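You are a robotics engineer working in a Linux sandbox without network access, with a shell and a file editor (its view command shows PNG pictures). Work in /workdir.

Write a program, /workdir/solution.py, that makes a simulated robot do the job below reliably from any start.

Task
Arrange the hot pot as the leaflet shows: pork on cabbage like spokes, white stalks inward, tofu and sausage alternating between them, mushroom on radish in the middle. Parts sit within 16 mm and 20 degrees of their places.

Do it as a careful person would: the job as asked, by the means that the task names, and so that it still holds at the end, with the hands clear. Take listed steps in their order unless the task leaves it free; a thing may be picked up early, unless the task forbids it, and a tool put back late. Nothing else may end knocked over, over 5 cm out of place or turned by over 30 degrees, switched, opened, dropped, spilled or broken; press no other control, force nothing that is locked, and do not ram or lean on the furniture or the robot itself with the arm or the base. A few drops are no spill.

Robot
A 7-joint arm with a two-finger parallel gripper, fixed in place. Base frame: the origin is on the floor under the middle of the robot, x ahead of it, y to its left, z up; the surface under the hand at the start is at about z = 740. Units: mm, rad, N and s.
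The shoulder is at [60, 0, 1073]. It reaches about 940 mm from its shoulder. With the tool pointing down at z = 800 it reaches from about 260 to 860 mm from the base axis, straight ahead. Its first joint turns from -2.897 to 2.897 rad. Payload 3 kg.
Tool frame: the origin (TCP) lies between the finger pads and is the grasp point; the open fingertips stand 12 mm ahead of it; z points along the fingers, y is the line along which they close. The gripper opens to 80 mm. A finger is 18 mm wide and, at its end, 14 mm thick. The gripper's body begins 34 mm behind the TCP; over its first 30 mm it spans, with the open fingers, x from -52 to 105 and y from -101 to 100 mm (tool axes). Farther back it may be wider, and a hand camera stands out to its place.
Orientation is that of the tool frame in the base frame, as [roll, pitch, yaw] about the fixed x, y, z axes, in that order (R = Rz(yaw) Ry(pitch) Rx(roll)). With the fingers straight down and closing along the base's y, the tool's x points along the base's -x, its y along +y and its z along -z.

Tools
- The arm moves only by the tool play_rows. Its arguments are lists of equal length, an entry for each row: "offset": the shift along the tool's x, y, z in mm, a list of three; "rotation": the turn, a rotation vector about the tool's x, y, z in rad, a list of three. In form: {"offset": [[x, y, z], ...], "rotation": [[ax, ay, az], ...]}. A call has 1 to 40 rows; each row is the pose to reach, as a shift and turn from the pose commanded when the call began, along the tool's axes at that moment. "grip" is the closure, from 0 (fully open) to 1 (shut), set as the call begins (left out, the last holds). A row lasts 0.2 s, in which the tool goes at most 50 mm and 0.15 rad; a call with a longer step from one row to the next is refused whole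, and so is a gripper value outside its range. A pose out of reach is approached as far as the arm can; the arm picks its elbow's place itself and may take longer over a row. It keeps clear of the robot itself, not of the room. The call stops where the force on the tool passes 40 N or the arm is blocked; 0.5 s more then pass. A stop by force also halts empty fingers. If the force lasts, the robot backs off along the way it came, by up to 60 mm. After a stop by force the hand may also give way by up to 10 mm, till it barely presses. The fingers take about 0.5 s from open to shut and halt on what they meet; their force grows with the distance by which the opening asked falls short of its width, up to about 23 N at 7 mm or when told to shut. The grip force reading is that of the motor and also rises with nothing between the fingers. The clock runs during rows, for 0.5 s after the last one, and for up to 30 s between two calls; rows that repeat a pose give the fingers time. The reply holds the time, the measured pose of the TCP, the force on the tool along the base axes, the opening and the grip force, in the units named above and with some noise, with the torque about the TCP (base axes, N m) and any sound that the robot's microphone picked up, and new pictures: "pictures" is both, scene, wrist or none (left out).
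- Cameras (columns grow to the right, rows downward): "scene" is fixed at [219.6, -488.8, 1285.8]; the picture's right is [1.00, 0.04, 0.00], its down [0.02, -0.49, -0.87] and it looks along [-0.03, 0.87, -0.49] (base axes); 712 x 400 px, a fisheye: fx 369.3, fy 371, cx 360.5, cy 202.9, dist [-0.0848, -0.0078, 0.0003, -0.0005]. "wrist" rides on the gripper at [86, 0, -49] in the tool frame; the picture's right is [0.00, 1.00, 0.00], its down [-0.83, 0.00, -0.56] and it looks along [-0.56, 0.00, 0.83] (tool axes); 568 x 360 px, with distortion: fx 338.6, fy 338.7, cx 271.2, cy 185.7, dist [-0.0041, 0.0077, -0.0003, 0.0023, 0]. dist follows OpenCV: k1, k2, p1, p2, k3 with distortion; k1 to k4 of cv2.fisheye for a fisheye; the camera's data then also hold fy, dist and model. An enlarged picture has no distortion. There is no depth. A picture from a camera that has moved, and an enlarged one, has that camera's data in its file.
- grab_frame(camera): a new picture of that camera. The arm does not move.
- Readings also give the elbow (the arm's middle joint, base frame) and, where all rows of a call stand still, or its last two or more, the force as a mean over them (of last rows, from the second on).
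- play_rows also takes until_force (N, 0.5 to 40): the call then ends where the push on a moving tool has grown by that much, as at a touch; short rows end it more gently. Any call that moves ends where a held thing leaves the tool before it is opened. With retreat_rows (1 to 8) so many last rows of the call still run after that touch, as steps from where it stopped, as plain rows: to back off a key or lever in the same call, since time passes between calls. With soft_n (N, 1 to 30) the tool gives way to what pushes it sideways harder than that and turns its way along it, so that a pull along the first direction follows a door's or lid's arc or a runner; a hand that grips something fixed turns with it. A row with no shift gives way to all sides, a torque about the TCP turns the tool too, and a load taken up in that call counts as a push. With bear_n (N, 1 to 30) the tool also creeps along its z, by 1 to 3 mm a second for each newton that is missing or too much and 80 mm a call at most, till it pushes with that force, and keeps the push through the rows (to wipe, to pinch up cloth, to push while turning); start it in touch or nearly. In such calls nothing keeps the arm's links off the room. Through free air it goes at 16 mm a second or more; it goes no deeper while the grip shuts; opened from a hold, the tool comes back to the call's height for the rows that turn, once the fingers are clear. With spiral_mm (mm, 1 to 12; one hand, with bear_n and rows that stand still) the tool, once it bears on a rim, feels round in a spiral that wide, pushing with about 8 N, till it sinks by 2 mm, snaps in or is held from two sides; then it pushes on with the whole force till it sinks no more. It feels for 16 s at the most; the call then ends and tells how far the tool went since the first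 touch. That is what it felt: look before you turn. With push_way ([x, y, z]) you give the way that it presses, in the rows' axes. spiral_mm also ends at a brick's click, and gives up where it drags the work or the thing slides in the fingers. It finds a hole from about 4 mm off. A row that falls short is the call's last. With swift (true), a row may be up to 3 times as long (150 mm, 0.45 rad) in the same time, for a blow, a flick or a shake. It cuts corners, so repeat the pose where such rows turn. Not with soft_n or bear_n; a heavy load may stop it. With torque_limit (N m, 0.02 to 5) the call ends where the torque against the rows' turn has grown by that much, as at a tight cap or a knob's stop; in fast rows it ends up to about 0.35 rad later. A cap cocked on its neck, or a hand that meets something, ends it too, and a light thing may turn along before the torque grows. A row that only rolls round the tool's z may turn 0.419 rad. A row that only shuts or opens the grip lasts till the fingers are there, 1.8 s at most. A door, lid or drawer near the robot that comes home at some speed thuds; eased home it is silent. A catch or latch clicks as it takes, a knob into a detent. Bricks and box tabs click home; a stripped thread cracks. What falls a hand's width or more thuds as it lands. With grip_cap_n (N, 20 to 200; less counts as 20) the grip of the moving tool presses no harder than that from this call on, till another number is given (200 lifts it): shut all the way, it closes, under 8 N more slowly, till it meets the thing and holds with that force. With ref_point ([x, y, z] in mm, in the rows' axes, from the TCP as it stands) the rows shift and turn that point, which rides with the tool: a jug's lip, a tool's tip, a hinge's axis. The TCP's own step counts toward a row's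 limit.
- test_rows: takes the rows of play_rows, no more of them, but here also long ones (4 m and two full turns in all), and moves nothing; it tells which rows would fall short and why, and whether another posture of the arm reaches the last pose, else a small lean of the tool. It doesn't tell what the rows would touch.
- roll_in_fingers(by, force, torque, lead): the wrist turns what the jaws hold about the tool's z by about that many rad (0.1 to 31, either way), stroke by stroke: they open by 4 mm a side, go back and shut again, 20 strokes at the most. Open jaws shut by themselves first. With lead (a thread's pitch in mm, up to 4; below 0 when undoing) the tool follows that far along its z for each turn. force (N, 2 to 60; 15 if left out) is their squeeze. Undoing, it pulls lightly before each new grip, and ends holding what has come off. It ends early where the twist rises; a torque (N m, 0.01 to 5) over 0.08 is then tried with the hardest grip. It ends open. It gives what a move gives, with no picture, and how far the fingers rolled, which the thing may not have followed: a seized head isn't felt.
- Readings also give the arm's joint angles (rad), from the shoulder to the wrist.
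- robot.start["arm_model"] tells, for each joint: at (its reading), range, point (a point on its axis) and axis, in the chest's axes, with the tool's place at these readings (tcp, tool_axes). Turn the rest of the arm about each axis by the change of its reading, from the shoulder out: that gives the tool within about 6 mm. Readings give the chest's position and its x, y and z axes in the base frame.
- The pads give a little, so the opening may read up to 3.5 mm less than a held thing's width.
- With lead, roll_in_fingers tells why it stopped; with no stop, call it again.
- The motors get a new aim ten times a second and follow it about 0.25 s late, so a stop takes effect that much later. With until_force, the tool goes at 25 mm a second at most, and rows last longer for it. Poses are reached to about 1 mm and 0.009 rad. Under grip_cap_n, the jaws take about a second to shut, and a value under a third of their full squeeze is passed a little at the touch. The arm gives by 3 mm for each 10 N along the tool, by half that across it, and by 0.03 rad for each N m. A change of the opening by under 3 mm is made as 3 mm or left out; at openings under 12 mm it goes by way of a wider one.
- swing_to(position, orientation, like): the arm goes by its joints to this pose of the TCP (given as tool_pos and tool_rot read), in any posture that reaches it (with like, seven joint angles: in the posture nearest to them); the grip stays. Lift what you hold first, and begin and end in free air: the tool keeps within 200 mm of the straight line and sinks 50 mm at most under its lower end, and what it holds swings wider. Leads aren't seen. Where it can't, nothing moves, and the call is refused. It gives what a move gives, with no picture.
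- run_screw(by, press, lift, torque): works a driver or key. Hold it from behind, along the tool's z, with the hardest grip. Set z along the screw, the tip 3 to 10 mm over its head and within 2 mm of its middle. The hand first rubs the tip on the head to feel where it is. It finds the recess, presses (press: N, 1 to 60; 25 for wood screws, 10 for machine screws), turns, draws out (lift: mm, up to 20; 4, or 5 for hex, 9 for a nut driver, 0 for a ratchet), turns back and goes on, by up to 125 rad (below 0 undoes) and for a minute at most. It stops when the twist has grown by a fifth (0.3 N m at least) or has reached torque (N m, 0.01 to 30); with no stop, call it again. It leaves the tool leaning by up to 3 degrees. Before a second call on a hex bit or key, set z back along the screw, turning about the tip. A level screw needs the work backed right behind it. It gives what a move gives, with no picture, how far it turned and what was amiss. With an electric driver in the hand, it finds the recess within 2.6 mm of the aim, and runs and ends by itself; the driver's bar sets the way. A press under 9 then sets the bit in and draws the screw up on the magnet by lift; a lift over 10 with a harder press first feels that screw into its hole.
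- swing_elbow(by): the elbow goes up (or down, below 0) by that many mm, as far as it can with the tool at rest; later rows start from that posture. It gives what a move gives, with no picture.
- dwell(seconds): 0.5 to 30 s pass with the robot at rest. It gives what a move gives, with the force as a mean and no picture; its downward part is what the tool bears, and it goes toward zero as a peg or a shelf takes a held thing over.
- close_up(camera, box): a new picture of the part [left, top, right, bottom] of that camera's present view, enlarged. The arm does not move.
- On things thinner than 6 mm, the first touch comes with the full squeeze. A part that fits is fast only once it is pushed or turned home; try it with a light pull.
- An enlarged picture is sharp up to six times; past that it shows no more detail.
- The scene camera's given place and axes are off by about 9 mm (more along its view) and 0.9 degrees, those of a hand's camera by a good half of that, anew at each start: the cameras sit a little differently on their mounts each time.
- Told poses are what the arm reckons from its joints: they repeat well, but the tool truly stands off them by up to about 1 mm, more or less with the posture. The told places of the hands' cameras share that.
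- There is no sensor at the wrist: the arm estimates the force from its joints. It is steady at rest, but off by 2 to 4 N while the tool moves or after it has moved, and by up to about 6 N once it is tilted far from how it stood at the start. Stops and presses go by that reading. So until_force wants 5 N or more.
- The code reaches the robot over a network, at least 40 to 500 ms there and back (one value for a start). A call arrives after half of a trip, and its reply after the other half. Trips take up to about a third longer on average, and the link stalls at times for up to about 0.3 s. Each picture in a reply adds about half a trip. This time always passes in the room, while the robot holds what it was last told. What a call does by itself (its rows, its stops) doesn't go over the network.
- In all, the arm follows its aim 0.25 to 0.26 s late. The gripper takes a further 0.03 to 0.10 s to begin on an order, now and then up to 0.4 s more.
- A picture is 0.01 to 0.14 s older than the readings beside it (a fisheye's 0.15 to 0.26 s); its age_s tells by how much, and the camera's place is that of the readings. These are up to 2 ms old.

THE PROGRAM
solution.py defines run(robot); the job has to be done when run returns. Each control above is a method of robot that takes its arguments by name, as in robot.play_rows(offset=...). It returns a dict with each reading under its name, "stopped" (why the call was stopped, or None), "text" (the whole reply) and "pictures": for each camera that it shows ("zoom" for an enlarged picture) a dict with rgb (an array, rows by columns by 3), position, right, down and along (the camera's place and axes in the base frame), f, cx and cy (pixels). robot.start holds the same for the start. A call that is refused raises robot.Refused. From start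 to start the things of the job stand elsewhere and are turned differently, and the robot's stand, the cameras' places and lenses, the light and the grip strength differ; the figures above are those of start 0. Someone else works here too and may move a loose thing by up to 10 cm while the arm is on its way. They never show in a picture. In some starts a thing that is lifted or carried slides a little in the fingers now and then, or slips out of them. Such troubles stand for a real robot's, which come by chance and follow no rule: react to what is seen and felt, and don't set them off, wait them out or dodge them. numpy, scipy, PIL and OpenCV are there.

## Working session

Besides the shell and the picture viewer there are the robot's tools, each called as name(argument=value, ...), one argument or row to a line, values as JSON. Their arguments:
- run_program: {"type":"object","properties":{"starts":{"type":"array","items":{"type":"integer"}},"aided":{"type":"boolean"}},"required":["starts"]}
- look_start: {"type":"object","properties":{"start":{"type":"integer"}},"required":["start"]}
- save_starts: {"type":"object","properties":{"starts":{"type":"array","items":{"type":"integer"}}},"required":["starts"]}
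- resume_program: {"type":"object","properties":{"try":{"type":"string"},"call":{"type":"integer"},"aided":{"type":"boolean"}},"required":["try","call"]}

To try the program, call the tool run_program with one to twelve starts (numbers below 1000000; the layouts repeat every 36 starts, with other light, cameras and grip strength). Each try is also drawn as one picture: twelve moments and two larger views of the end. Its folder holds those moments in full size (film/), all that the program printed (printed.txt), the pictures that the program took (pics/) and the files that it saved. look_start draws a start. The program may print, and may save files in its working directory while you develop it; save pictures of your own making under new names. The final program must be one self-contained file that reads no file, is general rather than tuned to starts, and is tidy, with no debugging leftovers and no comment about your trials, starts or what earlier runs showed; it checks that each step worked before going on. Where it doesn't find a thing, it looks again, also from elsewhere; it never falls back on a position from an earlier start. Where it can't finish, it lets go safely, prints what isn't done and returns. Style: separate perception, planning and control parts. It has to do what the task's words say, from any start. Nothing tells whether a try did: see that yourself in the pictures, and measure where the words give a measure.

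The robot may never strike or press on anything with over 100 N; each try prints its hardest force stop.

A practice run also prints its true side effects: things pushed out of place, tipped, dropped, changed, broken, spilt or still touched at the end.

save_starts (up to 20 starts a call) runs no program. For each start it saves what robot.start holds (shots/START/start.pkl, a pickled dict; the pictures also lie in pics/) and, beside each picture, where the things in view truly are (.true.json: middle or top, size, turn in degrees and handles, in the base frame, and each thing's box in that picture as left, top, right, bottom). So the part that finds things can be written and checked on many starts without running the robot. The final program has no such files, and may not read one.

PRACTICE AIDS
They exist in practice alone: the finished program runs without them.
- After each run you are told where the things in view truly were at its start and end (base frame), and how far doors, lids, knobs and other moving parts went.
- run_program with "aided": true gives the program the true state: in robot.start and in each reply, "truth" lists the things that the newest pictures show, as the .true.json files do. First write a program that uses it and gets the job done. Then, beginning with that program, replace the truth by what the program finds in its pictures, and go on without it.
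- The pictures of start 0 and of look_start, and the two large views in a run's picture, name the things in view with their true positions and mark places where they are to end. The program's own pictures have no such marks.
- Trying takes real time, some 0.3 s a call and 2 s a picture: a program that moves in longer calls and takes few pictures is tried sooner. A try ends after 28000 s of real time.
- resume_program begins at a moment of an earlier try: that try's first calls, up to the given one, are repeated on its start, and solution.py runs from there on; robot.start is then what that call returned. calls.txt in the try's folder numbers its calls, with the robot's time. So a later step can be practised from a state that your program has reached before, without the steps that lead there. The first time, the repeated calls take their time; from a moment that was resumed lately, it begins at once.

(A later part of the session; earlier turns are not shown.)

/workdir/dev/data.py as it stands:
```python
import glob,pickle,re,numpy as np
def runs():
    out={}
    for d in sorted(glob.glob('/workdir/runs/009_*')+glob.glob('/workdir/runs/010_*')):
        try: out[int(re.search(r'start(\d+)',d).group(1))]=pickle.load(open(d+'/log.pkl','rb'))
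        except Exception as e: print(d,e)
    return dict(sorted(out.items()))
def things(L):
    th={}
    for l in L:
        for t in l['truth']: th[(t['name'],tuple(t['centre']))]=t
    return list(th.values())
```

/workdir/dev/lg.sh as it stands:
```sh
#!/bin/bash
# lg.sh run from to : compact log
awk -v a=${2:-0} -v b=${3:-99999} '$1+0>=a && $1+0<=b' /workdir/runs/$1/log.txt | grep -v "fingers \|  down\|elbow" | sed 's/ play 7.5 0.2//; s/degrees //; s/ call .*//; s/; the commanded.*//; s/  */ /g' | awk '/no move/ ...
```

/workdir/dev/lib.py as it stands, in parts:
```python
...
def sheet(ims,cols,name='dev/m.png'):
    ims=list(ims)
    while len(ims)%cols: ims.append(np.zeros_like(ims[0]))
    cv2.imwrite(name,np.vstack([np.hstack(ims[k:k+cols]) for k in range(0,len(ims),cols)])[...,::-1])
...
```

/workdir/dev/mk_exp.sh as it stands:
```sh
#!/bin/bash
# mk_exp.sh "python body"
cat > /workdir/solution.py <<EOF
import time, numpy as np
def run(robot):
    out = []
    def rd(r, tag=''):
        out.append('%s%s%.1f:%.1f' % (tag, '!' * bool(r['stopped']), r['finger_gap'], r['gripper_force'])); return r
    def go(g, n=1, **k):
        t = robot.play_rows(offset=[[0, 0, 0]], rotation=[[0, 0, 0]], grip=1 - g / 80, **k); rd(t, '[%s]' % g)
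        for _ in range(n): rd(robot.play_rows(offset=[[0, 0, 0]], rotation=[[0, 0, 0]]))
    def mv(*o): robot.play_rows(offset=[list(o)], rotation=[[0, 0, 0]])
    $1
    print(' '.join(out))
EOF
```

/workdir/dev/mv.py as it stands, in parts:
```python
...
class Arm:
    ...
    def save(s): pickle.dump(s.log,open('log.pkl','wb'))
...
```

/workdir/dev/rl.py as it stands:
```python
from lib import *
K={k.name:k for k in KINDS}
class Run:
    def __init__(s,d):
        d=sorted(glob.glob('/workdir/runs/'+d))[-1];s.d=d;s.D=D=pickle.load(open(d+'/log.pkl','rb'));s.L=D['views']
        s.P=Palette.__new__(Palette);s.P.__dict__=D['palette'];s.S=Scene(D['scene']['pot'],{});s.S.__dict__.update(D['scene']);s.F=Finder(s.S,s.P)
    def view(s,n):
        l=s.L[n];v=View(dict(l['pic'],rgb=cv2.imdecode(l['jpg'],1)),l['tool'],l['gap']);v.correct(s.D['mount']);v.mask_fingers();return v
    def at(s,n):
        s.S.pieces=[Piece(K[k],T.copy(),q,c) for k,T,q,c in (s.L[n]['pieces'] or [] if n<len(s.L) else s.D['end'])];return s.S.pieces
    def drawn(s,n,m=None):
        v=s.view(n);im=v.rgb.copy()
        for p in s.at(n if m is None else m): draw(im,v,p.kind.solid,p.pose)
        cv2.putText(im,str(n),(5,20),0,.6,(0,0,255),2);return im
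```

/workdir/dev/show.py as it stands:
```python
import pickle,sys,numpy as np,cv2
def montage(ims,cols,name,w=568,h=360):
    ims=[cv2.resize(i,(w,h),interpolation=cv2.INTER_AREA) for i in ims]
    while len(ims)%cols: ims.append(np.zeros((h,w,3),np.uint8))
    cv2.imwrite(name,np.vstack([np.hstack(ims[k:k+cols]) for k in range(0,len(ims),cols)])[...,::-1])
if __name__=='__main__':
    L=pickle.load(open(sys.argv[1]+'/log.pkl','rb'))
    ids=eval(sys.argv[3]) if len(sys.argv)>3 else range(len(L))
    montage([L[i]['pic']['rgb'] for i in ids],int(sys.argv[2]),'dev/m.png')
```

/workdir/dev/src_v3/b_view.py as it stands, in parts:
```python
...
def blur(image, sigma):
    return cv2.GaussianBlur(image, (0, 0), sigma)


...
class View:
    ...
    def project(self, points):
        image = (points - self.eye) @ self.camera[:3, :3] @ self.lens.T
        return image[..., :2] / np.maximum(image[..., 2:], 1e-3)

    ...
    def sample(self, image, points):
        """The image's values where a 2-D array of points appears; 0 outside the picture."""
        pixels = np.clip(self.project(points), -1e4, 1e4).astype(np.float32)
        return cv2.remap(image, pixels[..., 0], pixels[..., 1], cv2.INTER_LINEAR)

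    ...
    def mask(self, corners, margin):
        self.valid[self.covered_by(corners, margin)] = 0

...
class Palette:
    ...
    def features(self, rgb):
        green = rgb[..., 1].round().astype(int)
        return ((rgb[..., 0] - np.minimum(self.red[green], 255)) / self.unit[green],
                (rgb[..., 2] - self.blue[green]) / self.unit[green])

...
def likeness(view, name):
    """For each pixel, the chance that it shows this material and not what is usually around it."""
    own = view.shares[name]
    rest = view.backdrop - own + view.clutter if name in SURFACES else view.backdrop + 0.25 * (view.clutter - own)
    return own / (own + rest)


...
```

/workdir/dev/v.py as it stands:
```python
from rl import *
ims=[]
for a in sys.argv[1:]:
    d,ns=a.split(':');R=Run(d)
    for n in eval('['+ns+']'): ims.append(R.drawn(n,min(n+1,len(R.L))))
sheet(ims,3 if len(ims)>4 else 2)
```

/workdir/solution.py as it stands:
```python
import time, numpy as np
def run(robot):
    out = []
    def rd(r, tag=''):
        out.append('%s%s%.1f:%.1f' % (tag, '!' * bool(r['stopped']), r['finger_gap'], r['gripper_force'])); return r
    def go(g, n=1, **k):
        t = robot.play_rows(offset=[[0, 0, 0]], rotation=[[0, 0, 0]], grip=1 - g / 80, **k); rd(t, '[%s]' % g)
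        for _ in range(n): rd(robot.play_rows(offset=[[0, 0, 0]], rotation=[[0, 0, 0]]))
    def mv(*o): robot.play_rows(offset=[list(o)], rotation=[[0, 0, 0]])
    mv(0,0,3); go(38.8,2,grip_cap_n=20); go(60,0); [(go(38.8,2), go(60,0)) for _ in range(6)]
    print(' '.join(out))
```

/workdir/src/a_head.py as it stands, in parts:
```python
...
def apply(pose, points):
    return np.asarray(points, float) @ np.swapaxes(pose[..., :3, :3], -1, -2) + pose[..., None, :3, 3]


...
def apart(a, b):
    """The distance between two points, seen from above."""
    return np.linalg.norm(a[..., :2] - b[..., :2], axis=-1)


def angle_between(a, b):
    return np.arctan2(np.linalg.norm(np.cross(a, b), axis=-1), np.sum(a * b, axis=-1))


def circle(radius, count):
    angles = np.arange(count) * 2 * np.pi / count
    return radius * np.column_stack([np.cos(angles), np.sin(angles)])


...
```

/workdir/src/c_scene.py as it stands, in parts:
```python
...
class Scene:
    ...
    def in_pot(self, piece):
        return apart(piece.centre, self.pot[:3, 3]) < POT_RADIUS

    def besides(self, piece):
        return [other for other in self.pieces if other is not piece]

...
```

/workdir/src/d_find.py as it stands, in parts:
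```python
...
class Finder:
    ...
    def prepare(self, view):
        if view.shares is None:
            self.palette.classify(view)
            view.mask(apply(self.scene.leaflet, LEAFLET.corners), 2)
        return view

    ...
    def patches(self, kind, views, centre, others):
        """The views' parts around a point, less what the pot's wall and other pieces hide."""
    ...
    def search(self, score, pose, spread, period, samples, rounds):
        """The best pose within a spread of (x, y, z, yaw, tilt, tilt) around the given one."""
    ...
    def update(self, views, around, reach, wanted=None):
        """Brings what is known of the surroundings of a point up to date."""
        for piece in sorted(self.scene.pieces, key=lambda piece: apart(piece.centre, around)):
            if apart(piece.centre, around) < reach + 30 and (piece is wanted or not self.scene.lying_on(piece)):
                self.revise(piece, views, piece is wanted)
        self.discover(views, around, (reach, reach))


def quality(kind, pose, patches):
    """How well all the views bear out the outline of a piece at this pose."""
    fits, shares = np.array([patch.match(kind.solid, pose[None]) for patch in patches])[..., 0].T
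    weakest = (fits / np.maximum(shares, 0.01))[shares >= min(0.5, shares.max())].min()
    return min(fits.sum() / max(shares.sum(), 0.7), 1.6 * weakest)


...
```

```bash
cd /workdir; dev/mk_exp.sh "mv(0,0,3); go(38.8,2,grip_cap_n=20); go(60,0); [(go(38.8,2), go(60,0)) for _ in range(6)]"
```

```text
(no output)
```

resume_program(
  try="023_start51",
  call=397,
  aided=true,
)

```text
start 51: the program ran to its end; ended at 738 s after 29 calls; force stops 0; side effects: none; picture: runs/031_start51/film.png
truly, at the start (base frame, mm): shallow pot middle [516.0, 383.0, 765.0], turned -44.0 degrees; cabbage stack middle [61.0, 566.0, 756.0], turned 17.0 degrees; pork slice middle [532.0, 82.0, 756.0], turned 114.0 degrees; tofu cube middle [805.0, 24.0, 758.0], turned 63.0 degrees; cabbage stack middle [189.0, 509.0, 760.0], turned 41.0 degrees; pork slice middle [638.0, 48.0, 758.0], turned 46.0 degrees; tofu cube middle [754.0, 163.0, 764.0], turned -43.0 degrees; cabbage stack middle [268.0, 454.0, 760.0], turned 40.0 degrees; pork slice middle [709.0, -65.0, 755.0], turned 125.0 degrees; tofu cube middle [797.0, 126.0, 764.0], turned 69.0 degrees; cabbage stack middle [213.0, 690.0, 760.0], turned 43.0 degrees; pork slice middle [898.0, 137.0, 757.0], turned 129.0 degrees; blood sausage slice middle [708.0, 234.0, 762.0], turned 164.0 degrees; cabbage stack middle [262.0, 619.0, 760.0], turned 109.0 degrees; pork slice middle [657.0, 162.0, 758.0], turned 122.0 degrees; blood sausage slice middle [831.0, 179.0, 762.0], turned 156.0 degrees
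truly, at the end (base frame, mm): shallow pot middle [516.0, 383.0, 765.0], turned -44.0 degrees; cabbage stack middle [457.0, 439.0, 754.0], turned 138.0 degrees; tofu cube middle [619.0, 359.0, 758.0], turned -105.0 degrees; tofu cube middle [488.0, 480.0, 758.0], turned 16.0 degrees; cabbage stack middle [577.0, 326.0, 754.0], turned -43.0 degrees; cabbage stack middle [534.0, 463.0, 754.0], turned 77.0 degrees; pork slice middle [898.0, 137.0, 757.0], turned 129.0 degrees; cabbage stack middle [598.0, 408.0, 754.0], turned 16.0 degrees; blood sausage slice middle [586.0, 455.0, 756.0], turned 77.0 degrees; radish round middle [516.0, 384.0, 755.0], turned -20.0 degrees; shiitake mushroom middle [308.0, 684.0, 761.0], turned -48.0 degrees; vegetable board middle [256.0, 576.0, 746.0], turned -45.0 degrees; folded t-shirt middle [89.0, 1008.0, 770.0], turned -44.0 degrees; folded t-shirt middle [92.0, 1016.0, 750.0], turned -46.0 degrees; red t-shirt middle [-55.0, 853.0, 760.0], its own corners (two of the hem, then the upper outer ends) [[-101.0, 837.0, 741.0], [-76.0, 856.0, 742.0], [-120.0, 831.0, 743.0], [5.0, 836.0, 741.0]], the middle of its top edge [-98.0, 907.0, 742.0], 28% lying open; leaflet middle [718.0, 596.0, 873.0], turned -38.0 degrees
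[38.8]40.0:12.7 40.0:12.7 40.0:13.1 [60]59.8:0.1 [38.8]40.0:12.4 40.0:12.9 40.0:12.6 [60]59.8:0.1 [38.8]40.0:13.0 40.3:10.2 40.3:10.3 [60]60.5:0.1 [38.8]40.0:12.3 40.0:12.6 40.0:12.6 [60]59.8:0.0 [38.8]40.0:12.9 40.0:9.5 40.0:8.5 [60]60.1:0.1 [38.8]39.4:15.7 39.7:9.5 39.7:9.8 [60]59.8:0.0 [38.8]39.7:10.6 39.7:10.8 39.7:10.9 [60]59.5:0.0
```

```bash
cd /workdir; dev/mk_exp.sh "go(37.8,3,grip_cap_n=20); go(60,0); [(go(37.8,2), go(60,0)) for _ in range(6)]"; for s in 8 9 11; do t=$(grep "  down" runs/021_start$s/log.txt | head -1 | awk '{print $1}'); echo $s $t $(grep " $t " runs/021_start$s/calls.txt); done
```

```text
8 91.2 34 91.2 s play_rows
9 99.5 36 99.5 s play_rows
11 106.6 40 106.6 s play_rows
```

resume_program(
  try="021_start8",
  call=34,
  aided=true,
)

```text
start 8: the program ran to its end; ended at 121 s after 29 calls; force stops 0; side effects: none; picture: runs/032_start8/film.png
truly, at the start (base frame, mm): shallow pot middle [435.0, -143.0, 765.0], turned -89.0 degrees; cabbage stack middle [279.0, 322.0, 759.0], turned 169.0 degrees; pork slice middle [294.0, -388.0, 758.0], turned 22.0 degrees; tofu cube middle [494.0, -391.0, 764.0], turned -87.0 degrees; cabbage stack middle [288.0, 230.0, 760.0], turned -14.0 degrees; pork slice middle [301.0, -472.0, 758.0], turned -163.0 degrees; tofu cube middle [487.0, -493.0, 764.0], turned 94.0 degrees; cabbage stack middle [317.0, 121.0, 760.0], turned 102.0 degrees; pork slice middle [316.0, -594.0, 754.0], turned -18.0 degrees; tofu cube middle [508.0, -598.0, 759.0], turned -133.0 degrees; cabbage stack middle [417.0, 283.0, 760.0], turned 57.0 degrees; pork slice middle [425.0, -390.0, 758.0], turned 0.0 degrees; blood sausage slice middle [629.0, -464.0, 750.0], turned 83.0 degrees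; cabbage stack middle [445.0, 199.0, 760.0], turned -2.0 degrees; pork slice middle [425.0, -464.0, 758.0], turned 2.0 degrees; blood sausage slice middle [594.0, -571.0, 758.0], turned 80.0 degrees
truly, at the end (base frame, mm): shallow pot middle [435.0, -143.0, 765.0], turned -89.0 degrees; cabbage stack middle [278.0, 322.0, 759.0], turned 169.0 degrees; pork slice middle [294.0, -388.0, 758.0], turned 22.0 degrees; tofu cube middle [494.0, -391.0, 764.0], turned -87.0 degrees; cabbage stack middle [288.0, 230.0, 760.0], turned -14.0 degrees; pork slice middle [301.0, -472.0, 758.0], turned -163.0 degrees; tofu cube middle [487.0, -493.0, 764.0], turned 94.0 degrees; cabbage stack middle [317.0, 121.0, 760.0], turned 102.0 degrees; pork slice middle [316.0, -594.0, 754.0], turned -18.0 degrees; tofu cube middle [508.0, -598.0, 759.0], turned -133.0 degrees; cabbage stack middle [417.0, 283.0, 760.0], turned 57.0 degrees; pork slice middle [425.0, -390.0, 758.0], turned 0.0 degrees; blood sausage slice middle [629.0, -464.0, 750.0], turned 83.0 degrees; cabbage stack middle [445.0, 199.0, 760.0], turned -2.0 degrees; pork slice middle [425.0, -464.0, 758.0], turned 2.0 degrees; blood sausage slice middle [594.0, -571.0, 758.0], turned 80.0 degrees
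[37.8]39.5:13.4 39.5:13.9 39.5:13.9 39.5:13.7 [60]59.4:0.0 [37.8]39.5:14.1 39.5:13.1 39.5:13.9 [60]60.5:0.1 [37.8]39.5:12.3 39.5:12.7 39.5:12.7 [60]60.5:0.0 [37.8]39.5:11.9 39.5:12.1 39.5:12.2 [60]60.5:0.0 [37.8]39.5:12.2 39.5:12.7 39.5:12.9 [60]60.5:0.1 [37.8]39.5:13.5 39.5:13.3 39.5:13.2 [60]60.5:0.0 [37.8]39.5:12.5 39.5:12.2 39.5:13.1 [60]60.5:0.0
```

resume_program(
  try="021_start11",
  call=40,
  aided=true,
)

```text
start 11: the program ran to its end; ended at 141 s after 29 calls; force stops 0; side effects: none; picture: runs/033_start11/film.png
truly, at the start (base frame, mm): shallow pot middle [487.0, 421.0, 765.0], turned -45.0 degrees; cabbage stack middle [77.0, 660.0, 760.0], turned 7.0 degrees; pork slice middle [502.0, 110.0, 756.0], turned 13.0 degrees; tofu cube middle [679.0, -35.0, 758.0], turned -144.0 degrees; cabbage stack middle [133.0, 556.0, 760.0], turned 38.0 degrees; pork slice middle [563.0, 43.0, 753.0], turned 145.0 degrees; tofu cube middle [852.0, 134.0, 758.0], turned -101.0 degrees; cabbage stack middle [154.0, 462.0, 760.0], turned -26.0 degrees; pork slice middle [659.0, 28.0, 758.0], turned 41.0 degrees; tofu cube middle [623.0, 98.0, 764.0], turned 73.0 degrees; cabbage stack middle [210.0, 780.0, 760.0], turned -163.0 degrees; pork slice middle [672.0, 224.0, 758.0], turned -135.0 degrees; blood sausage slice middle [899.0, 234.0, 750.0], turned 144.0 degrees; cabbage stack middle [189.0, 640.0, 760.0], turned 27.0 degrees; pork slice middle [743.0, 189.0, 758.0], turned -75.0 degrees; blood sausage slice middle [751.0, 337.0, 750.0], turned -16.0 degrees
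truly, at the end (base frame, mm): shallow pot middle [487.0, 421.0, 765.0], turned -45.0 degrees; cabbage stack middle [77.0, 660.0, 760.0], turned 7.0 degrees; pork slice middle [502.0, 110.0, 756.0], turned 13.0 degrees; tofu cube middle [679.0, -35.0, 758.0], turned -144.0 degrees; pork slice middle [563.0, 43.0, 753.0], turned 145.0 degrees; tofu cube middle [852.0, 134.0, 758.0], turned -101.0 degrees; cabbage stack middle [154.0, 462.0, 760.0], turned -26.0 degrees; pork slice middle [659.0, 28.0, 758.0], turned 41.0 degrees; tofu cube middle [623.0, 98.0, 764.0], turned 73.0 degrees; cabbage stack middle [210.0, 780.0, 760.0], turned -163.0 degrees; pork slice middle [672.0, 224.0, 758.0], turned -135.0 degrees; blood sausage slice middle [899.0, 234.0, 750.0], turned 144.0 degrees; cabbage stack middle [189.0, 640.0, 760.0], turned 27.0 degrees; pork slice middle [743.0, 189.0, 758.0], turned -75.0 degrees; blood sausage slice middle [751.0, 337.0, 750.0], turned -16.0 degrees; pork slice middle [725.0, 95.0, 758.0], turned 50.0 degrees
[37.8]39.1:11.7 39.1:12.2 39.1:11.2 39.1:11.8 [60]60.2:0.0 [37.8]39.3:11.1 39.3:11.5 39.3:11.1 [60]60.2:0.2 [37.8]39.3:11.7 39.3:11.6 39.3:11.6 [60]60.2:0.0 [37.8]39.3:11.5 39.3:11.4 39.3:11.9 [60]60.4:0.0 [37.8]39.3:11.6 39.3:11.6 39.3:12.1 [60]60.2:0.0 [37.8]39.3:10.5 39.3:10.5 39.3:10.6 [60]60.4:0.0 [37.8]39.3:11.8 39.3:11.2 39.3:11.5 [60]60.2:0.1
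```

```bash
cd /workdir
W=170 dev/lg.sh 023_start53 560 9999 | grep -v "move g" | tail -60
```

```text
1072.4 look [137, 138] *por(522,224,768 y-47 t0 q0.84)d2
1085.1 look [139, 140] ~tof(444,384,766 y13 t44 q0.72)d9
1085.1 FILL tofu at 150 try 1
1100.5 look [141, 142] *tof(446,380,758 y-76 t0 q0.97)d9
1108.4 look [143, 144] ~tof(445,384,766 y-166 t45 q0.82)d9
1108.4 FILL tofu at 150 try 2
1119.5 look [145, 146] *tof(446,380,758 y104 t0 q0.89)d9
1138.4 look [147, 148] ~tof(445,384,766 y13 t46 q0.81)d9
1138.4 FILL tofu at 150 try 3
1150.5 look [149, 150] *tof(446,380,758 y15 t0 q0.91)d9
1158.7 look [151, 152] ~tof(444,384,766 y-166 t45 q0.70)d9
1158.7 FILL tofu at 150 try 4
1169.7 look [153, 154] *tof(446,380,758 y105 t0 q0.97)d9
1178.8 look [155, 156] ~tof(445,384,766 y-166 t45 q0.63)d9
1178.8 FILL tofu at 150 try 5
1190.6 look [157, 158] *tof(446,380,758 y-76 t0 q0.94)d9
1199.0 look [159, 160] ~tof(445,384,766 y14 t45 q0.77)d9
1199.0 FILL tofu at 150 try 6
1209.4 look [161, 162] *tof(446,380,758 y15 t0 q0.83)d9
1217.1 look [163, 164] ~tof(444,384,766 y-166 t45 q0.80)d9
1217.1 FILL tofu at 150 try 7
1227.7 look [165, 166] *tof(446,380,758 y105 t0 q0.98)d9
1235.5 look [167, 168] ~tof(444,384,766 y-166 t45 q0.74)d9
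1235.5 FILL tofu at 150 try 8
1245.8 look [169, 170] *tof(446,380,758 y105 t0 q0.93)d9
1263.5 look [171, 172] ~tof(444,384,766 y-166 t45 q0.73)d9
1263.5 FILL tofu at 150 try 9
1274.8 look [173, 174] *tof(446,380,758 y15 t0 q0.89)d9
1282.6 look [175, 176] ~tof(445,384,766 y-167 t46 q0.80)d9
1282.6 FILL tofu at 150 try 10
1293.4 look [177, 178] *tof(446,380,758 y-76 t0 q0.86)d9
1301.4 look [179, 180] ~tof(444,384,766 y14 t46 q0.82)d9
1301.4 FILL tofu at 150 try 11
1312.9 look [181, 182] *tof(446,380,758 y104 t0 q0.80)d9
1322.1 look [183, 184] ~tof(444,384,766 y-166 t45 q0.78)d9
1322.1 FILL tofu at 150 try 12
1332.6 look [185, 186] *tof(446,380,758 y-77 t0 q0.94)d9
1340.8 look [187, 188] ~tof(444,384,766 y14 t46 q0.75)d9
1340.8 FILL tofu at 150 try 13
1351.8 look [189, 190] *tof(446,380,758 y13 t0 q0.98)d9
1359.7 look [191, 192] ~tof(444,384,766 y14 t46 q0.80)d9
1359.7 FILL tofu at 150 try 14
1370.3 look [193, 194] *tof(446,380,758 y-165 t0 q0.93)d9
1388.6 look [195, 196] ~tof(444,384,766 y14 t45 q0.69)d9
1388.6 FILL tofu at 150 try 15
1401.4 look [197, 198] *tof(446,380,758 y14 t0 q0.98)d9
1410.4 look [199, 200] ~tof(444,384,766 y14 t45 q0.81)d9
1410.4 FILL tofu at 150 try 16
1421.5 look [201, 202] *tof(446,380,758 y-166 t0 q0.93)d9
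1429.6 look [203, 204] ~tof(444,384,766 y13 t46 q0.80)d9
1429.6 FILL tofu at 150 try 17
1439.4 look [205, 206] *tof(446,380,758 y105 t0 q0.98)d9
1448.1 look [207, 208] ~tof(445,384,766 y15 t45 q0.70)d9
1448.1 FILL tofu at 150 try 18
1462.8 look [209, 210] *tof(446,380,758 y-165 t0 q0.97)d9
1471.0 look [211, 212] ~tof(444,384,766 y-166 t45 q0.78)d9
1471.0 FILL tofu at 150 try 19
1482.2 look [213, 214] *tof(446,380,758 y-75 t0 q0.95)d9
1490.6 look [215, 216] ~tof(444,384,766 y-166 t45 q0.74)d9
1499.5 END cpu 344 cab(528,220,754 y-45 t0 q0.98) cab(443,197,754 y-106 t0 q1.00) cab(553,302,754 y13 t0 q1.04) cab(493,365,754 y74 t0 q0.91) cab(381,262,754 y-167 t0 q0.
```

```bash
cd /workdir; export OMP_NUM_THREADS=1 OPENBLAS_NUM_THREADS=1; python3 dev/v.py 023_start53:139,140,141,142; W=150 dev/lg.sh 023_start55 0 1750 | grep -v "move g" | cut -c1-150 | head -90
```

```text
 44.8 bearings [-4.3 0.3 -1.7] [-0.2 0.2 0.2] [468.9 348.5] -47.4 cab(141,485,760 y44 t0 q1.00) cab(140,616,760 y151 t0 q0.99) cab(272,514,760 y47 t0 
 44.8 SEARCH ['tofu']
 83.0 look [11, 12]
 111.9 look [13, 14]
 139.2 look [15, 16]
 174.5 look [17, 18]
 190.7 look [19, 20]
 215.4 look [21, 22] +tof(648,217,764 y44 t0 q0.58)
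 215.4 FILL radish in the middle try 0
 235.7 look [23, 24] *rad(343,617,761 y43 t0 q1.08)d0
 272.1 look [27, 28] *rad(470,350,755 y73 t0 q1.16)d1
 272.1 FILL cabbage at 0 try 0
 280.4 look [29, 30] *cab(271,513,760 y48 t0 q1.07)d1
 325.2 look [33, 34] *cab(527,285,754 y-48 t0 q0.93)d1
 325.2 FILL cabbage at 300 try 0
 337.3 look [35, 36] *cab(195,433,760 y42 t0 q1.07)d1
 371.2 look [39, 40] *cab(442,266,754 y-106 t0 q0.91)d2
 371.2 FILL cabbage at 60 try 0
 380.4 look [41, 42] *cab(217,563,760 y46 t0 q1.03)d1
 386.2 SETBACK watch_pieces a piece of cabbage has moved
 392.9 look [44, 45] +cab(254,502,760 y50 t0 q1.10) -cab(217,563,760 y46 t0 q1.03)
 392.9 FILL cabbage at 60 try 1
 400.8 look [46, 47] *cab(254,502,760 y49 t0 q1.09)d0
 432.1 look [50, 51] *cab(553,368,754 y12 t0 q1.00)d1
 432.1 FILL cabbage at 240 try 0
 443.4 look [52, 53] *cab(142,484,760 y41 t0 q1.10)d0
 463.7 SETBACK watch_pot the pot has moved
 463.7 BRING BACK
 524.6 bearings [-4.3 0.5 -1.7] [-0.2 0.2 0.2] [469.1 348.4] -47.4 cab(142,484,761 y41 t0 q1.10) cab(139,615,760 y150 t0 q0.96) cab(527,285,754 y-48 t
 545.5 look [67, 68] *cab(141,484,760 y41 t0 q1.07)d1
 545.5 FILL cabbage at 240 try 1
 556.0 look [69, 70] *cab(140,616,760 y151 t0 q1.02)d1
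 574.6 SETBACK watch_pot the pot has moved
 574.6 BRING BACK
 633.1 bearings [-4. 0.4 -1.7] [-0.3 0.2 0.2] [468.8 348.4] -47.4 cab(141,484,760 y41 t0 q1.07) cab(140,615,760 y151 t0 q1.02) cab(527,285,754 y-48 t0
 654.4 look [84, 85] *cab(140,615,760 y150 t0 q1.03)d1
 654.4 FILL cabbage at 240 try 2
 665.1 look [86, 87] *cab(42,498,761 y-150 t17 q1.06)d0
 688.2 SETBACK watch_pot the pot has moved
 688.2 BRING BACK
 749.4 bearings [-4.1 0.6 -1.8] [-0.2 0.2 0.2] [469. 348.4] -47.4 cab(141,484,760 y41 t0 q1.07) cab(140,615,760 y150 t0 q1.03) cab(527,285,754 y-48 t0
 772.9 look [101, 102] *cab(42,498,761 y-151 t18 q1.06)d0
 781.0 FILL cabbage at 240 try 3
 790.0 look [103, 104] *cab(141,484,760 y40 t0 q0.96)d1
 816.8 SETBACK watch_pot the pot has moved
 816.8 BRING BACK
 879.1 bearings [-4.3 0.4 -1.7] [-0.2 0.2 0.2] [469. 348.5] -47.4 cab(141,484,761 y40 t0 q0.96) cab(140,615,760 y150 t0 q1.03) cab(527,285,754 y-48 t0
 905.5 look [118, 119] *cab(141,484,760 y42 t0 q1.10)d1
 905.5 FILL cabbage at 240 try 4
 916.1 look [120, 121] *cab(140,615,760 y150 t0 q1.06)d0
 936.9 SETBACK watch_pot the pot has moved
 936.9 BRING BACK
 997.1 bearings [-4.1 0.4 -1.7] [-0.2 0.2 0.2] [469. 348.4] -47.4 cab(141,484,760 y42 t0 q1.10) cab(140,615,761 y150 t0 q1.06) cab(527,285,754 y-48 t0
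1019.0 look [135, 136] *cab(140,615,760 y151 t0 q1.03)d1
1025.7 FILL cabbage at 240 try 5
1035.8 look [137, 138] *cab(42,498,761 y-151 t18 q1.11)d0
1054.0 SETBACK watch_pot the pot has moved
1054.0 BRING BACK
1120.1 bearings [-4.2 0.5 -1.9] [-0.2 0.2 0.2] [468.9 348.5] -47.4 cab(141,484,760 y42 t0 q1.10) cab(140,615,760 y151 t0 q1.03) cab(527,285,754 y-48 t
1137.4 look [152, 153] *cab(41,499,761 y-151 t17 q1.07)d1
1137.4 FILL cabbage at 240 try 6
1146.4 look [154, 155] *cab(141,484,760 y41 t0 q1.05)d1
1166.5 SETBACK watch_pot the pot has moved
1166.5 BRING BACK
1227.3 bearings [-3.9 0.3 -1.7] [-0.2 0.2 0.2] [469. 348.4] -47.4 cab(141,484,761 y41 t0 q1.05) cab(140,615,760 y151 t0 q1.03) cab(527,285,754 y-48 t0
1244.5 look [169, 170] *cab(141,484,760 y42 t0 q1.10)d1
1244.5 FILL cabbage at 240 try 7
1254.2 look [171, 172] *cab(140,616,760 y150 t0 q1.04)d1
1288.9 look [175, 176] *cab(384,330,754 y-168 t0 q1.02)d1
1288.9 FILL cabbage at 120 try 0
1297.8 look [177, 178] *cab(41,499,760 y-151 t18 q1.10)d0
1332.3 look [181, 182] *cab(494,432,754 y73 t0 q0.95)d1
1332.3 FILL cabbage at 180 try 0
1341.9 look [183, 184] *cab(140,484,760 y43 t0 q1.07)d1
1376.5 look [187, 188] *cab(410,413,754 y131 t0 q0.99)d2
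1376.5 FILL sausage at 210 try 0
1385.8 look [189, 190] *sau(789,256,750 y-139 t0 q0.96)d1
1428.5 look [193, 194] *sau(375,379,756 y45 t0 q0.86)d2
1428.5 FILL sausage at 90 try 0
1437.8 look [195, 196] *sau(856,213,750 y-34 t0 q0.96)d1
1472.1 look [199, 200] *sau(543,416,756 y124 t0 q0.96)d2
1472.1 FILL sausage at 330 try 0
1483.1 look [201, 202] *sau(829,185,756 y143 t81 q0.74)d1
   nomove x1
1488.8 FILL sausage at 330 try 1
1498.2 look [203, 204] *sau(829,185,757 y139 t90 q0.79)d1
   nomove x2
1498.2 move ASIDE g [ 0.8 2.3 -0.6] op 48 lean 15/15 tw -0.2/-2.0 to [720.8 145.6 769.3] r 790
1538.2 look [207, 208] *sau(721,147,768 y28 t86 q0.68)d2
1538.2 FILL sausage at 330 try 2
```

View /workdir/dev/m.png

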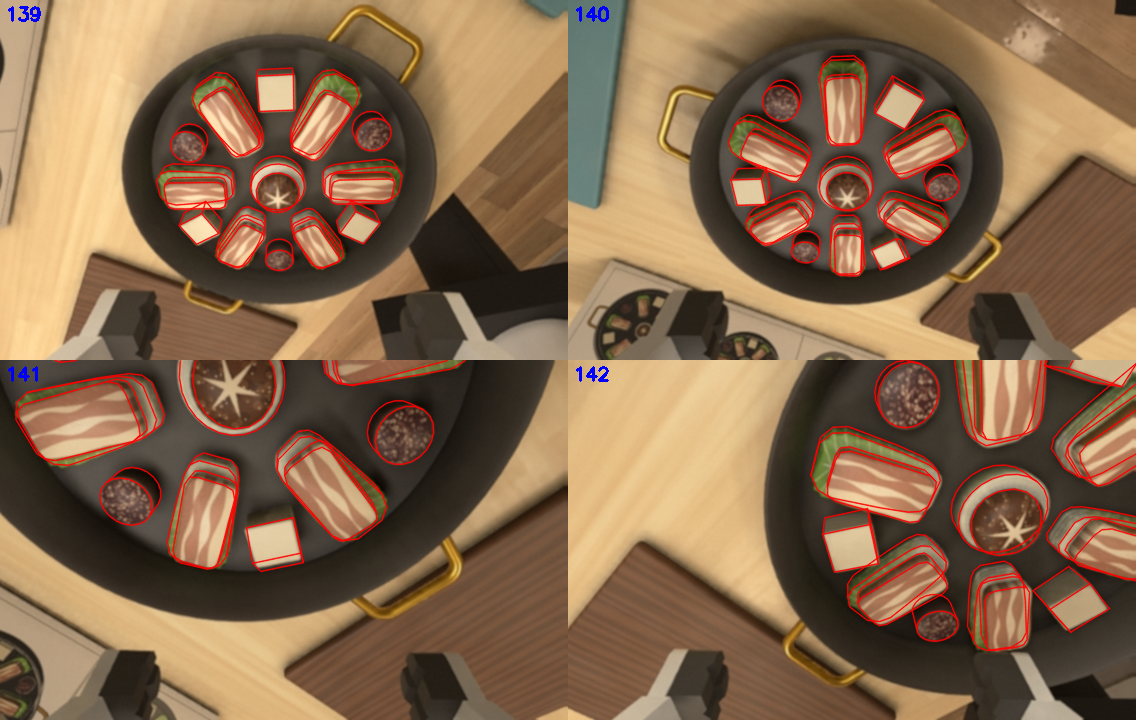

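```bash
cd /workdir; export OMP_NUM_THREADS=1 OPENBLAS_NUM_THREADS=1; cat > dev/pm.py <<'E'
from rl import *
R=Run('023_start55'); ims=[]
for n in (55,72):
    v=R.view(n); R.at(n); l=R.L[n]; print(l['by'])
    kind,grasp,put=l['move']
    v.mask(apply(v.tool @ np.linalg.inv(grasp), K[kind].solid.corners), 10)
    outward = np.column_stack([circle(1, 120), np.zeros(120)])
    middle = np.array([*R.S.pot[:2, 3], POT_RIM_Z])
    points = middle + np.multiply.outer(POT_RADIUS + np.array([-7, 7]), outward)
    seen = R.F.prepare(v).sample(v.valid, points).all(axis=0)
    seen &= (np.sum((points[0] - v.eye) * outward, axis=1) > 0) & (angle_between(v.eye - points[0], UP) < 1)
    inside, outside = v.sample(np.log(blur(v.rgb[..., 0].astype(np.float32), 1.5) + 10), points)
    print(seen.sum(), np.round((outside-inside)[seen],2).tolist())
    im=v.rgb.copy()
    for p in v.project(points[:,seen].reshape(-1,3)): cv2.circle(im,tuple(int(x) for x in p),2,(255,0,0),-1)
    ims.append(im)
sheet(ims,2)
E
python3 dev/pm.py; W=150 dev/lg.sh 023_start55 1538 1750 | grep -v "move g" | head -30
```

```text
check_load
16 [0.2199999988079071, 0.10000000149011612, -0.07000000029802322, -0.2800000011920929, -0.23000000417232513, 0.4399999976158142, 0.75, 0.9300000071525574, -0.6399999856948853, -0.6600000262260437, 0.07000000029802322, 0.029999999329447746, 0.07000000029802322, 0.15000000596046448, 0.1599999964237213, 0.38999998569488525]
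check_load
8 [0.3799999952316284, 0.2199999988079071, 0.07000000029802322, -0.1899999976158142, -0.3799999952316284, 0.12999999523162842, 0.6600000262260437, 0.9300000071525574]
1538.2 look [207, 208] *sau(721,147,768 y28 t86 q0.68)d2
1538.2 FILL sausage at 330 try 2
1546.3 look [209, 210] *sau(721,147,768 y28 t87 q0.67)d1
1583.1 look [213, 214] *sau(495,247,756 y-35 t0 q0.95)d3
1583.1 FILL tofu at 150 try 0
1592.9 look [215, 216] -tof(649,216,764 y43 t0 q0.57)
1592.9 SEARCH ['tofu']
1608.1 look [217, 218]
1626.8 look [219, 220]
1645.6 look [221, 222] +tof(649,217,764 y133 t0 q0.67)
1645.6 FILL tofu at 150 try 1
1659.2 look [223, 224] -tof(649,217,764 y133 t0 q0.67)
1659.2 SEARCH ['tofu']
1674.6 look [225, 226] +tof(648,216,765 y-46 t3 q0.60)
1674.6 FILL tofu at 150 try 2
1684.8 look [227, 228] -tof(648,216,765 y-46 t3 q0.60)
1684.8 SEARCH ['tofu']
1701.2 look [229, 230]
1717.9 look [231, 232] +tof(648,217,765 y-47 t4 q0.62)
1717.9 FILL tofu at 150 try 3
1733.8 look [233, 234] *tof(648,216,764 y-137 t0 q0.61)d1
```

View /workdir/dev/m.png

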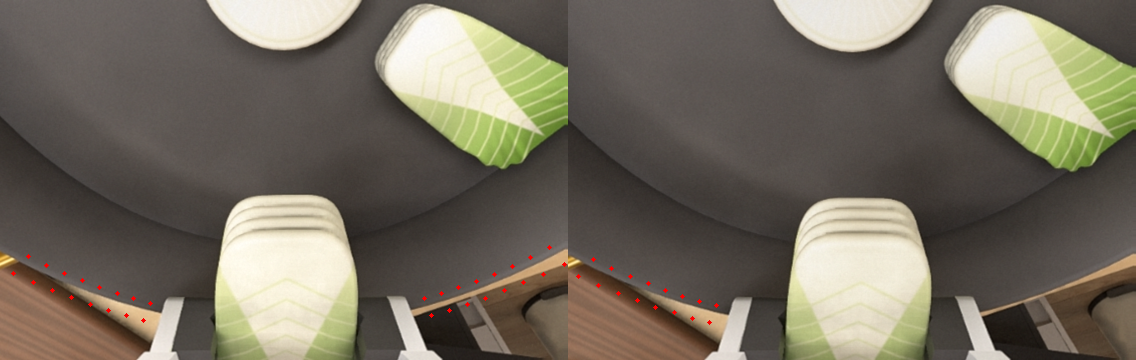

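```bash
cd /workdir; export OMP_NUM_THREADS=1 OPENBLAS_NUM_THREADS=1; cat > dev/lk.py <<'E'
from rl import *
# lk.py run kind n,n,.. : picture and likeness
R=Run(sys.argv[1]); ims=[]; ns=eval('['+sys.argv[3]+']')
for n in ns: ims.append(R.drawn(n))
for n in ns:
    v=R.F.prepare(R.view(n)); ims.append(np.dstack([np.uint8(likeness(v,sys.argv[2])*255)]*3))
sheet(ims,len(ns))
E
python3 dev/lk.py 023_start55 tofu 215,216,224
```

```text
(no output)
```

View /workdir/dev/m.png

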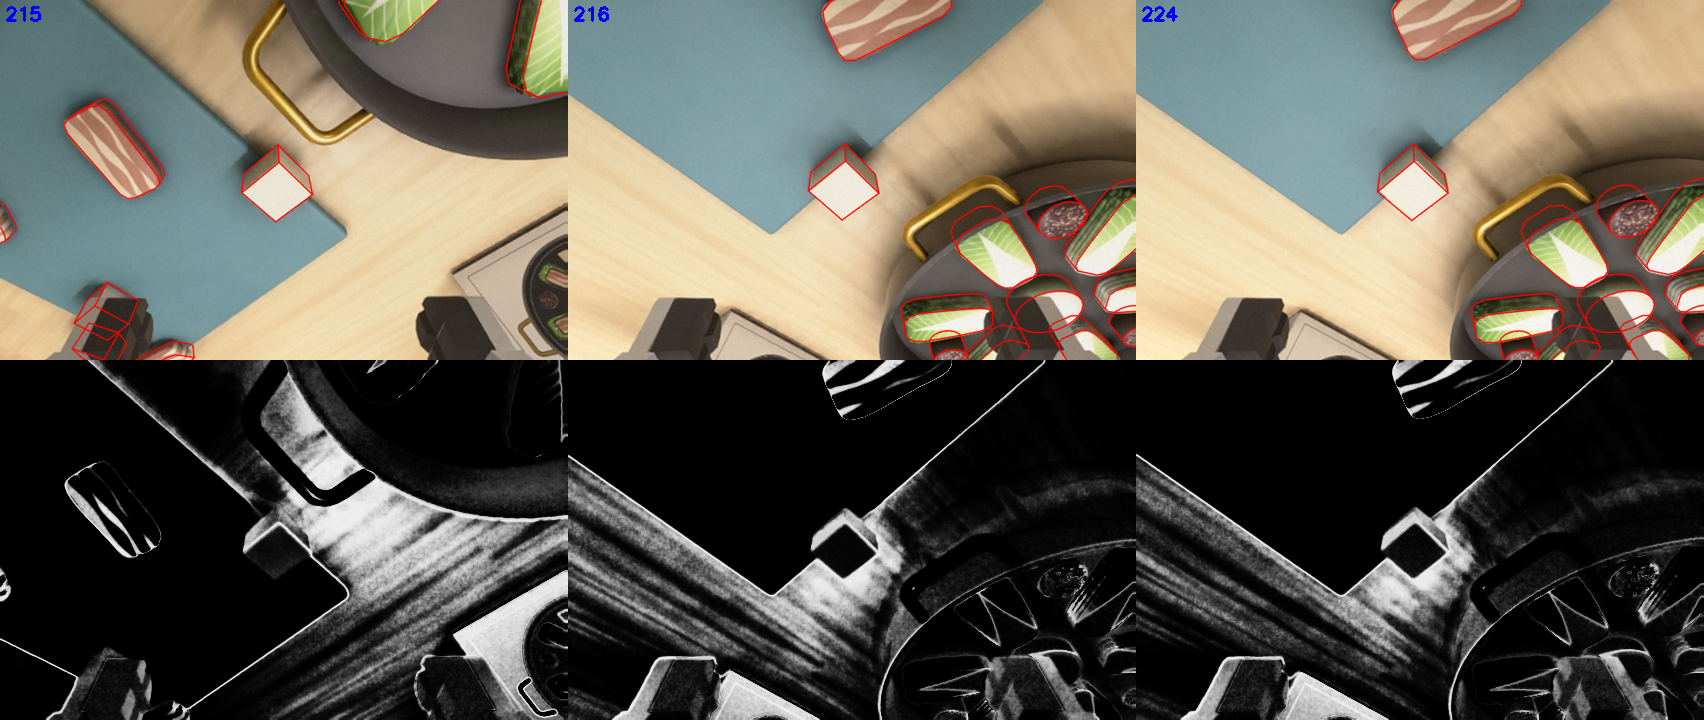

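```bash
cd /workdir; export OMP_NUM_THREADS=1 OPENBLAS_NUM_THREADS=1; cat dev/lib.py; cat > dev/tq.py <<'E'
from rl import *
import os,re
# colour of tofu tops and quality of wanted pieces by kind
rows=[]
for d in sorted(glob.glob('/workdir/runs/01[4689]_*')+glob.glob('/workdir/runs/023_*')):
    if not os.path.exists(d+'/log.pkl'): continue
    R=Run(os.path.basename(d)); out=[]
    for l in open(d+'/log.txt'):
        m=re.search(r'look \[(\d+), (\d+)\].*?[*-]tof\((-?\d+),(-?\d+),(\d+).*?q([\d.]+)\)',l)
        if not m: continue
        a,b,x,y,z,q=map(float,m.groups()); a=int(a);b=int(b)
        ps=[p for p in R.at(min(b+1,len(R.L))) if p.kind is TOFU and apart(p.centre,np.array([x,y]))<8]
        if not ps or ps[0].tilt>.7: continue
        for n in (a,b):
            v=R.view(n); rgb=v.sample(v.rgb,apply(ps[0].pose,TOFU.solid.top*(.7,.7,1))[None])[0].astype(np.float32)
            r,bl=R.P.features(rgb); rows.append((np.median(r),np.median(bl),np.log((np.median(rgb[:,1])+4)/R.P.level),np.median(rgb[:,1]),q,R.S.in_pot(ps[0]),int(d.split('start')[1]),n))
rows=np.array(rows,float); np.save('/workdir/dev/tq.npy',rows)
np.set_printoptions(suppress=True,precision=2,linewidth=200)
print(len(rows)); print(np.percentile(rows[:,:5],[1,5,25,50,75,95,99],axis=0)); print(rows[np.argsort(rows[:,4])[:24]])
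E
python3 dev/tq.py
```

```text
import glob,sys,pickle,time,os
sys.path.insert(0,'/workdir/dev')
for f in sorted(glob.glob('/workdir/src/*.py')): exec(compile(open(f).read(),f,'exec'),globals())
from data import runs,things
from show import montage
np.set_printoptions(suppress=True,precision=2,linewidth=200)
def draw(im,v,solid,T,col=(255,0,0),k=1,off=(0,0)):
    eye=np.linalg.inv(T)[:3]@np.r_[v.eye,1];f=solid.planes@np.r_[eye,1]>0;a,b=f[solid.sides.T]
    for m,s in zip(solid.middles[(a!=b)|(a&solid.sharp)],solid.spans[(a!=b)|(a&solid.sharp)]):
        q=(v.project(apply(T,[m-s/2,m+s/2]))-off+.5)*k-.5
        if abs(q).max()<5000: cv2.line(im,tuple((q[0]*16).astype(int)),tuple((q[1]*16).astype(int)),col,1,cv2.LINE_AA,4)
    return im
def crop(v,solid,T,size=200,extra=()):
    c=v.project(T[:3,3]);h=max(10,int(solid.radius*1.5*v.lens[0,0]/np.linalg.norm(T[:3,3]-v.eye)));k=size/2/h;o=c-h
    im=cv2.warpAffine(v.rgb,np.array([[k,0,(.5-o[0])*k-.5],[0,k,(.5-o[1])*k-.5]]),(size,size),flags=cv2.INTER_CUBIC)
    for E in extra: draw(im,v,solid,E,(0,0,255),k,o)
    return draw(im,v,solid,T,(255,0,0),k,o)
def sheet(ims,cols,name='dev/m.png'):
    ims=list(ims)
    while len(ims)%cols: ims.append(np.zeros_like(ims[0]))
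    cv2.imwrite(name,np.vstack([np.hstack(ims[k:k+cols]) for k in range(0,len(ims),cols)])[...,::-1])
KN={'cab':CABBAGE,'por':PORK,'tof':TOFU,'blo':SAUSAGE,'rad':RADISH,'mus':MUSHROOM}
def load(starts=None):
    SC=pickle.load(open('/workdir/dev/scenes.pkl','rb'))
    for s,L in runs().items():
        if starts and s not in starts: continue
        m,pd,sd=SC[s];P=Palette.__new__(Palette);P.__dict__=pd;S=Scene(sd['pot'],{});S.__dict__.update(sd)
        V=[View(l['pic'],tool_pose(l),80) for l in L[:-1]]
        for v in V: v.correct(m);v.mask_fingers()
        yield s,L,V,P,S
474
[[ -0.39   0.1   -0.11 151.19   0.63]
 [ -0.33   0.19  -0.03 172.65   0.69]
 [ -0.27   0.24   0.11 196.     0.88]
 [ -0.22   0.27   0.16 211.25   0.95]
 [ -0.12   0.33   0.21 228.     1.05]
 [  0.     0.52   0.28 245.     1.15]
 [  0.07   0.58   0.33 255.     1.2 ]]
[[ -0.39   0.52   0.12 202.5    0.57   1.    12.    99.  ]
 [ -0.4    0.55   0.18 217.     0.57   1.    12.    98.  ]
 [  0.     0.63   0.21 255.     0.61   0.    55.   234.  ]
 [ -0.12   0.63   0.17 244.     0.61   0.    55.   233.  ]
 [ -0.37   0.53   0.23 228.     0.63   1.    12.   101.  ]
 [ -0.34   0.51   0.17 215.     0.63   1.    12.   100.  ]
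 [  0.04   0.15   0.11 215.     0.64   0.    42.   108.  ]
 [ -0.03   0.17   0.05 202.     0.64   0.    42.   107.  ]
 [ -0.39   0.53   0.21 223.     0.64   1.    12.   128.  ]
 [ -0.32   0.49   0.22 225.5    0.64   1.    12.   129.  ]
 [ -0.24   0.5    0.27 236.     0.64   1.    12.   186.  ]
 [ -0.4    0.53   0.21 223.     0.64   1.    12.   187.  ]
 [ -0.19   0.29   0.02 196.     0.64   1.    42.   131.  ]
 [  0.04   0.22   0.21 239.     0.64   1.    42.   132.  ]
 [ -0.27   0.46   0.18 217.     0.65   1.    12.   436.  ]
 [ -0.04   0.55   0.3  245.     0.65   1.    12.   437.  ]
 [ -0.39   0.53   0.21 222.     0.67   1.    12.   154.  ]
 [ -0.08   0.52   0.29 242.     0.67   1.    12.   155.  ]
 [ -0.4    0.54   0.22 225.     0.67   1.    12.   400.  ]
 [ -0.27   0.44   0.17 215.     0.67   1.    12.   401.  ]
 [ -0.43   0.55   0.16 212.     0.68   1.    12.   201.  ]
 [ -0.32   0.46   0.13 206.     0.68   1.    12.   200.  ]
 [ -0.28   0.51   0.26 233.5    0.69   1.    12.   119.  ]
 [ -0.24   0.52   0.27 236.     0.69   1.    12.   118.  ]]
```

```bash
cd /workdir; export OMP_NUM_THREADS=1 OPENBLAS_NUM_THREADS=1; cat > dev/rq.py <<'E'
from rl import *
import os,re
from multiprocessing import Pool
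# quality of wanted pieces at their logged poses, for colour tables A and B
A=dict(COLOURS); B=dict(COLOURS); exec(sys.argv[1])
def one(d):
    R=Run(os.path.basename(d)); rows=[]
    for l in open(d+'/log.txt'):
        m=re.search(r'look \[(\d+), (\d+)\].*?[*](\w\w\w)\((-?\d+),(-?\d+),(\d+).*?q([\d.]+)\)',l)
        if not m or m.group(3) not in sys.argv[2]: continue
        a,b=int(m.group(1)),int(m.group(2)); x,y=float(m.group(4)),float(m.group(5))
        ps=[p for p in R.at(min(b+1,len(R.L))) if p.kind.name[:3]==m.group(3) and apart(p.centre,np.array([x,y]))<8]
        if not ps: continue
        p=ps[0]; q=[]
        for C in (A,B):
            COLOURS.update(C); q.append(quality(p.kind,p.pose,R.F.patches(p.kind,[R.view(a),R.view(b)],p.centre,R.S.besides(p))))
        rows.append((m.group(3),*q,os.path.basename(d),a))
    return rows
ds=[d for d in sorted(glob.glob('/workdir/runs/01[469]_*')+glob.glob('/workdir/runs/023_*')+glob.glob('/workdir/runs/03[4-9]_*')) if os.path.exists(d+'/log.pkl')]
rows=sum(Pool(2).map(one,ds,1),[])
for k in sorted({r[0] for r in rows}):
    q=np.array([r[1:3] for r in rows if r[0]==k]); print(k,len(q),'A',np.percentile(q[:,0],[0,2,10,50]),'B',np.percentile(q[:,1],[0,2,10,50]))
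    print('   ',[(round(r[1],2),round(r[2],2),r[3],r[4]) for r in sorted((r for r in rows if r[0]==k),key=lambda r:r[2])[:5]])
E
time python3 dev/rq.py "B['tofu']=A['tofu']+[((-0.28,0.54,0.2),(0.15,0.09,0.12))]" tof,rad
```

```text
rad 62 A [0.56 0.67 0.75 0.95] B [0.58 0.66 0.75 0.89]
    [(np.float64(0.56), np.float64(0.58), '023_start53', 11), (np.float64(0.72), np.float64(0.66), '023_start43', 15), (np.float64(0.67), np.float64(0.67), '023_start39', 11), (np.float64(0.67), np.float64(0.68), '023_start43', 11), (np.float64(0.75), np.float64(0.69), '019_start9', 22)]
tof 344 A [0.55 0.63 0.79 0.98] B [0.53 0.71 0.83 0.97]
    [(np.float64(0.56), np.float64(0.53), '023_start42', 115), (np.float64(0.6), np.float64(0.56), '023_start42', 113), (np.float64(0.63), np.float64(0.61), '023_start42', 107), (np.float64(0.63), np.float64(0.63), '023_start42', 131), (np.float64(0.7), np.float64(0.7), '023_start52', 90)]
real	0m57.399s
user	1m43.779s
sys	0m2.991s
```

```bash
cd /workdir; for s in 42 43 54; do echo == $s; grep -n "SETBACK" runs/023_start$s/log.txt | cut -c1-140; done; grep -B8 -A3 "42 mm short" runs/023_start42/log.txt | cut -c1-220; grep -B4 -A2 "mm short" runs/023_start43/log.txt | cut -c1-200 | head -30
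```

```text
== 42
58: 611.4 SETBACK watch_pieces a piece of cabbage has moved
137:1094.7 SETBACK follow the hand ended 42 mm short (None)
== 43
70: 480.2 SETBACK follow the hand ended 9 mm short (None)
82: 554.0 SETBACK follow the hand ended 12 mm short (None)
83: 555.5 SETBACK follow the hand ended 11 mm short (None)
87: 582.1 SETBACK follow the hand ended 9 mm short (None)
121: 762.1 SETBACK check_load the tofu has slipped out
157:1051.4 SETBACK check_load the pork has slipped out
184:1175.7 SETBACK check_load the pork has slipped out
== 54
174:1249.7 SETBACK take the fingers closed on no pork
184:1293.7 SETBACK take the fingers closed on no pork
193:1342.2 SETBACK check_load the pork has slipped out
203:1381.2 SETBACK take the fingers closed on no pork
212:1425.8 SETBACK check_load the pork has slipped out
1044.1   fingers 37.7 -> 37.3 0.1N
1050.2   elbow [0.054, -0.326, -0.565, 2.34, -0.195, 1.087, -0.62]
1063.0   look [119, 120] *tof(468,112,769 y1 t90 q1.02)d14
1063.0 FILL tofu at 30 degrees try 2 call 498 cpu 332
1071.9   look [121, 122] *tof(467,112,768 y0 t91 q1.01)d1
1071.9   move g [ 0.   2.2 11.4] op 47 lean 31/52 tw 0.5/2.0 to [ 502.  -334.6  761.6] r 420
1083.6   down [ 0.1 -0.4 -0.1] F [1.3, -0.4, -0.3] grip 46.5 0.1 q3 -0.2
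1084.5   fingers 29.0 -> 31.4 7.7N
1094.7 SETBACK follow the hand ended 42 mm short (None)
1094.7   BRING BACK
1103.5   down [-0.3 -0.3  0.3] F [1.2, -0.5, -0.5] grip 31.4 7.3 q3 0.5
1104.6   fingers 37.7 -> 37.3 0.2N
 454.3   look [57, 58] *sau(424,351,756 y79 t0 q0.77)d2
 454.3 FILL sausage at 90 degrees try 0 call 245 cpu 133
 463.8   look [59, 60] *sau(917,227,750 y1 t0 q0.69)d1
 463.8   move g [-5.8  0.  14.6] op 48 lean 45/39 tw 2.1/1.9 to [589.8 408.3 759. ] r 881
 480.2 SETBACK follow the hand ended 9 mm short (None)
 481.7 FILL sausage at 90 degrees try 1 call 259 cpu 136
 492.4   look [62, 63] *sau(923,121,762 y127 t0 q0.78)d0
--
 528.6   look [66, 67] *sau(590,400,756 y100 t0 q0.77)d2
 528.6 FILL sausage at 330 degrees try 0 call 288 cpu 142
 538.0   look [68, 69] *sau(918,227,750 y-1 t0 q0.69)d1
 538.0   move g [-1.8  0.  14.6] op 48 lean 45/38 tw 2.1/0.7 to [548.2 221.  759. ] r 886
 554.0 SETBACK follow the hand ended 12 mm short (None)
 555.5 SETBACK follow the hand ended 11 mm short (None)
 555.5 FILL sausage at 330 degrees try 1 call 302 cpu 145
 565.8   look [71, 72] *sau(918,226,750 y0 t0 q0.69)d0
 565.8   move g [-1.8  0.  14.6] op 48 lean 45/38 tw 2.1/0.6 to [550.  221.4 759. ] r 885
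 582.1 SETBACK follow the hand ended 9 mm short (None)
 583.7 FILL sausage at 330 degrees try 2 call 317 cpu 148
 594.1   look [74, 75] *sau(918,226,750 y163 t0 q0.68)d0
```

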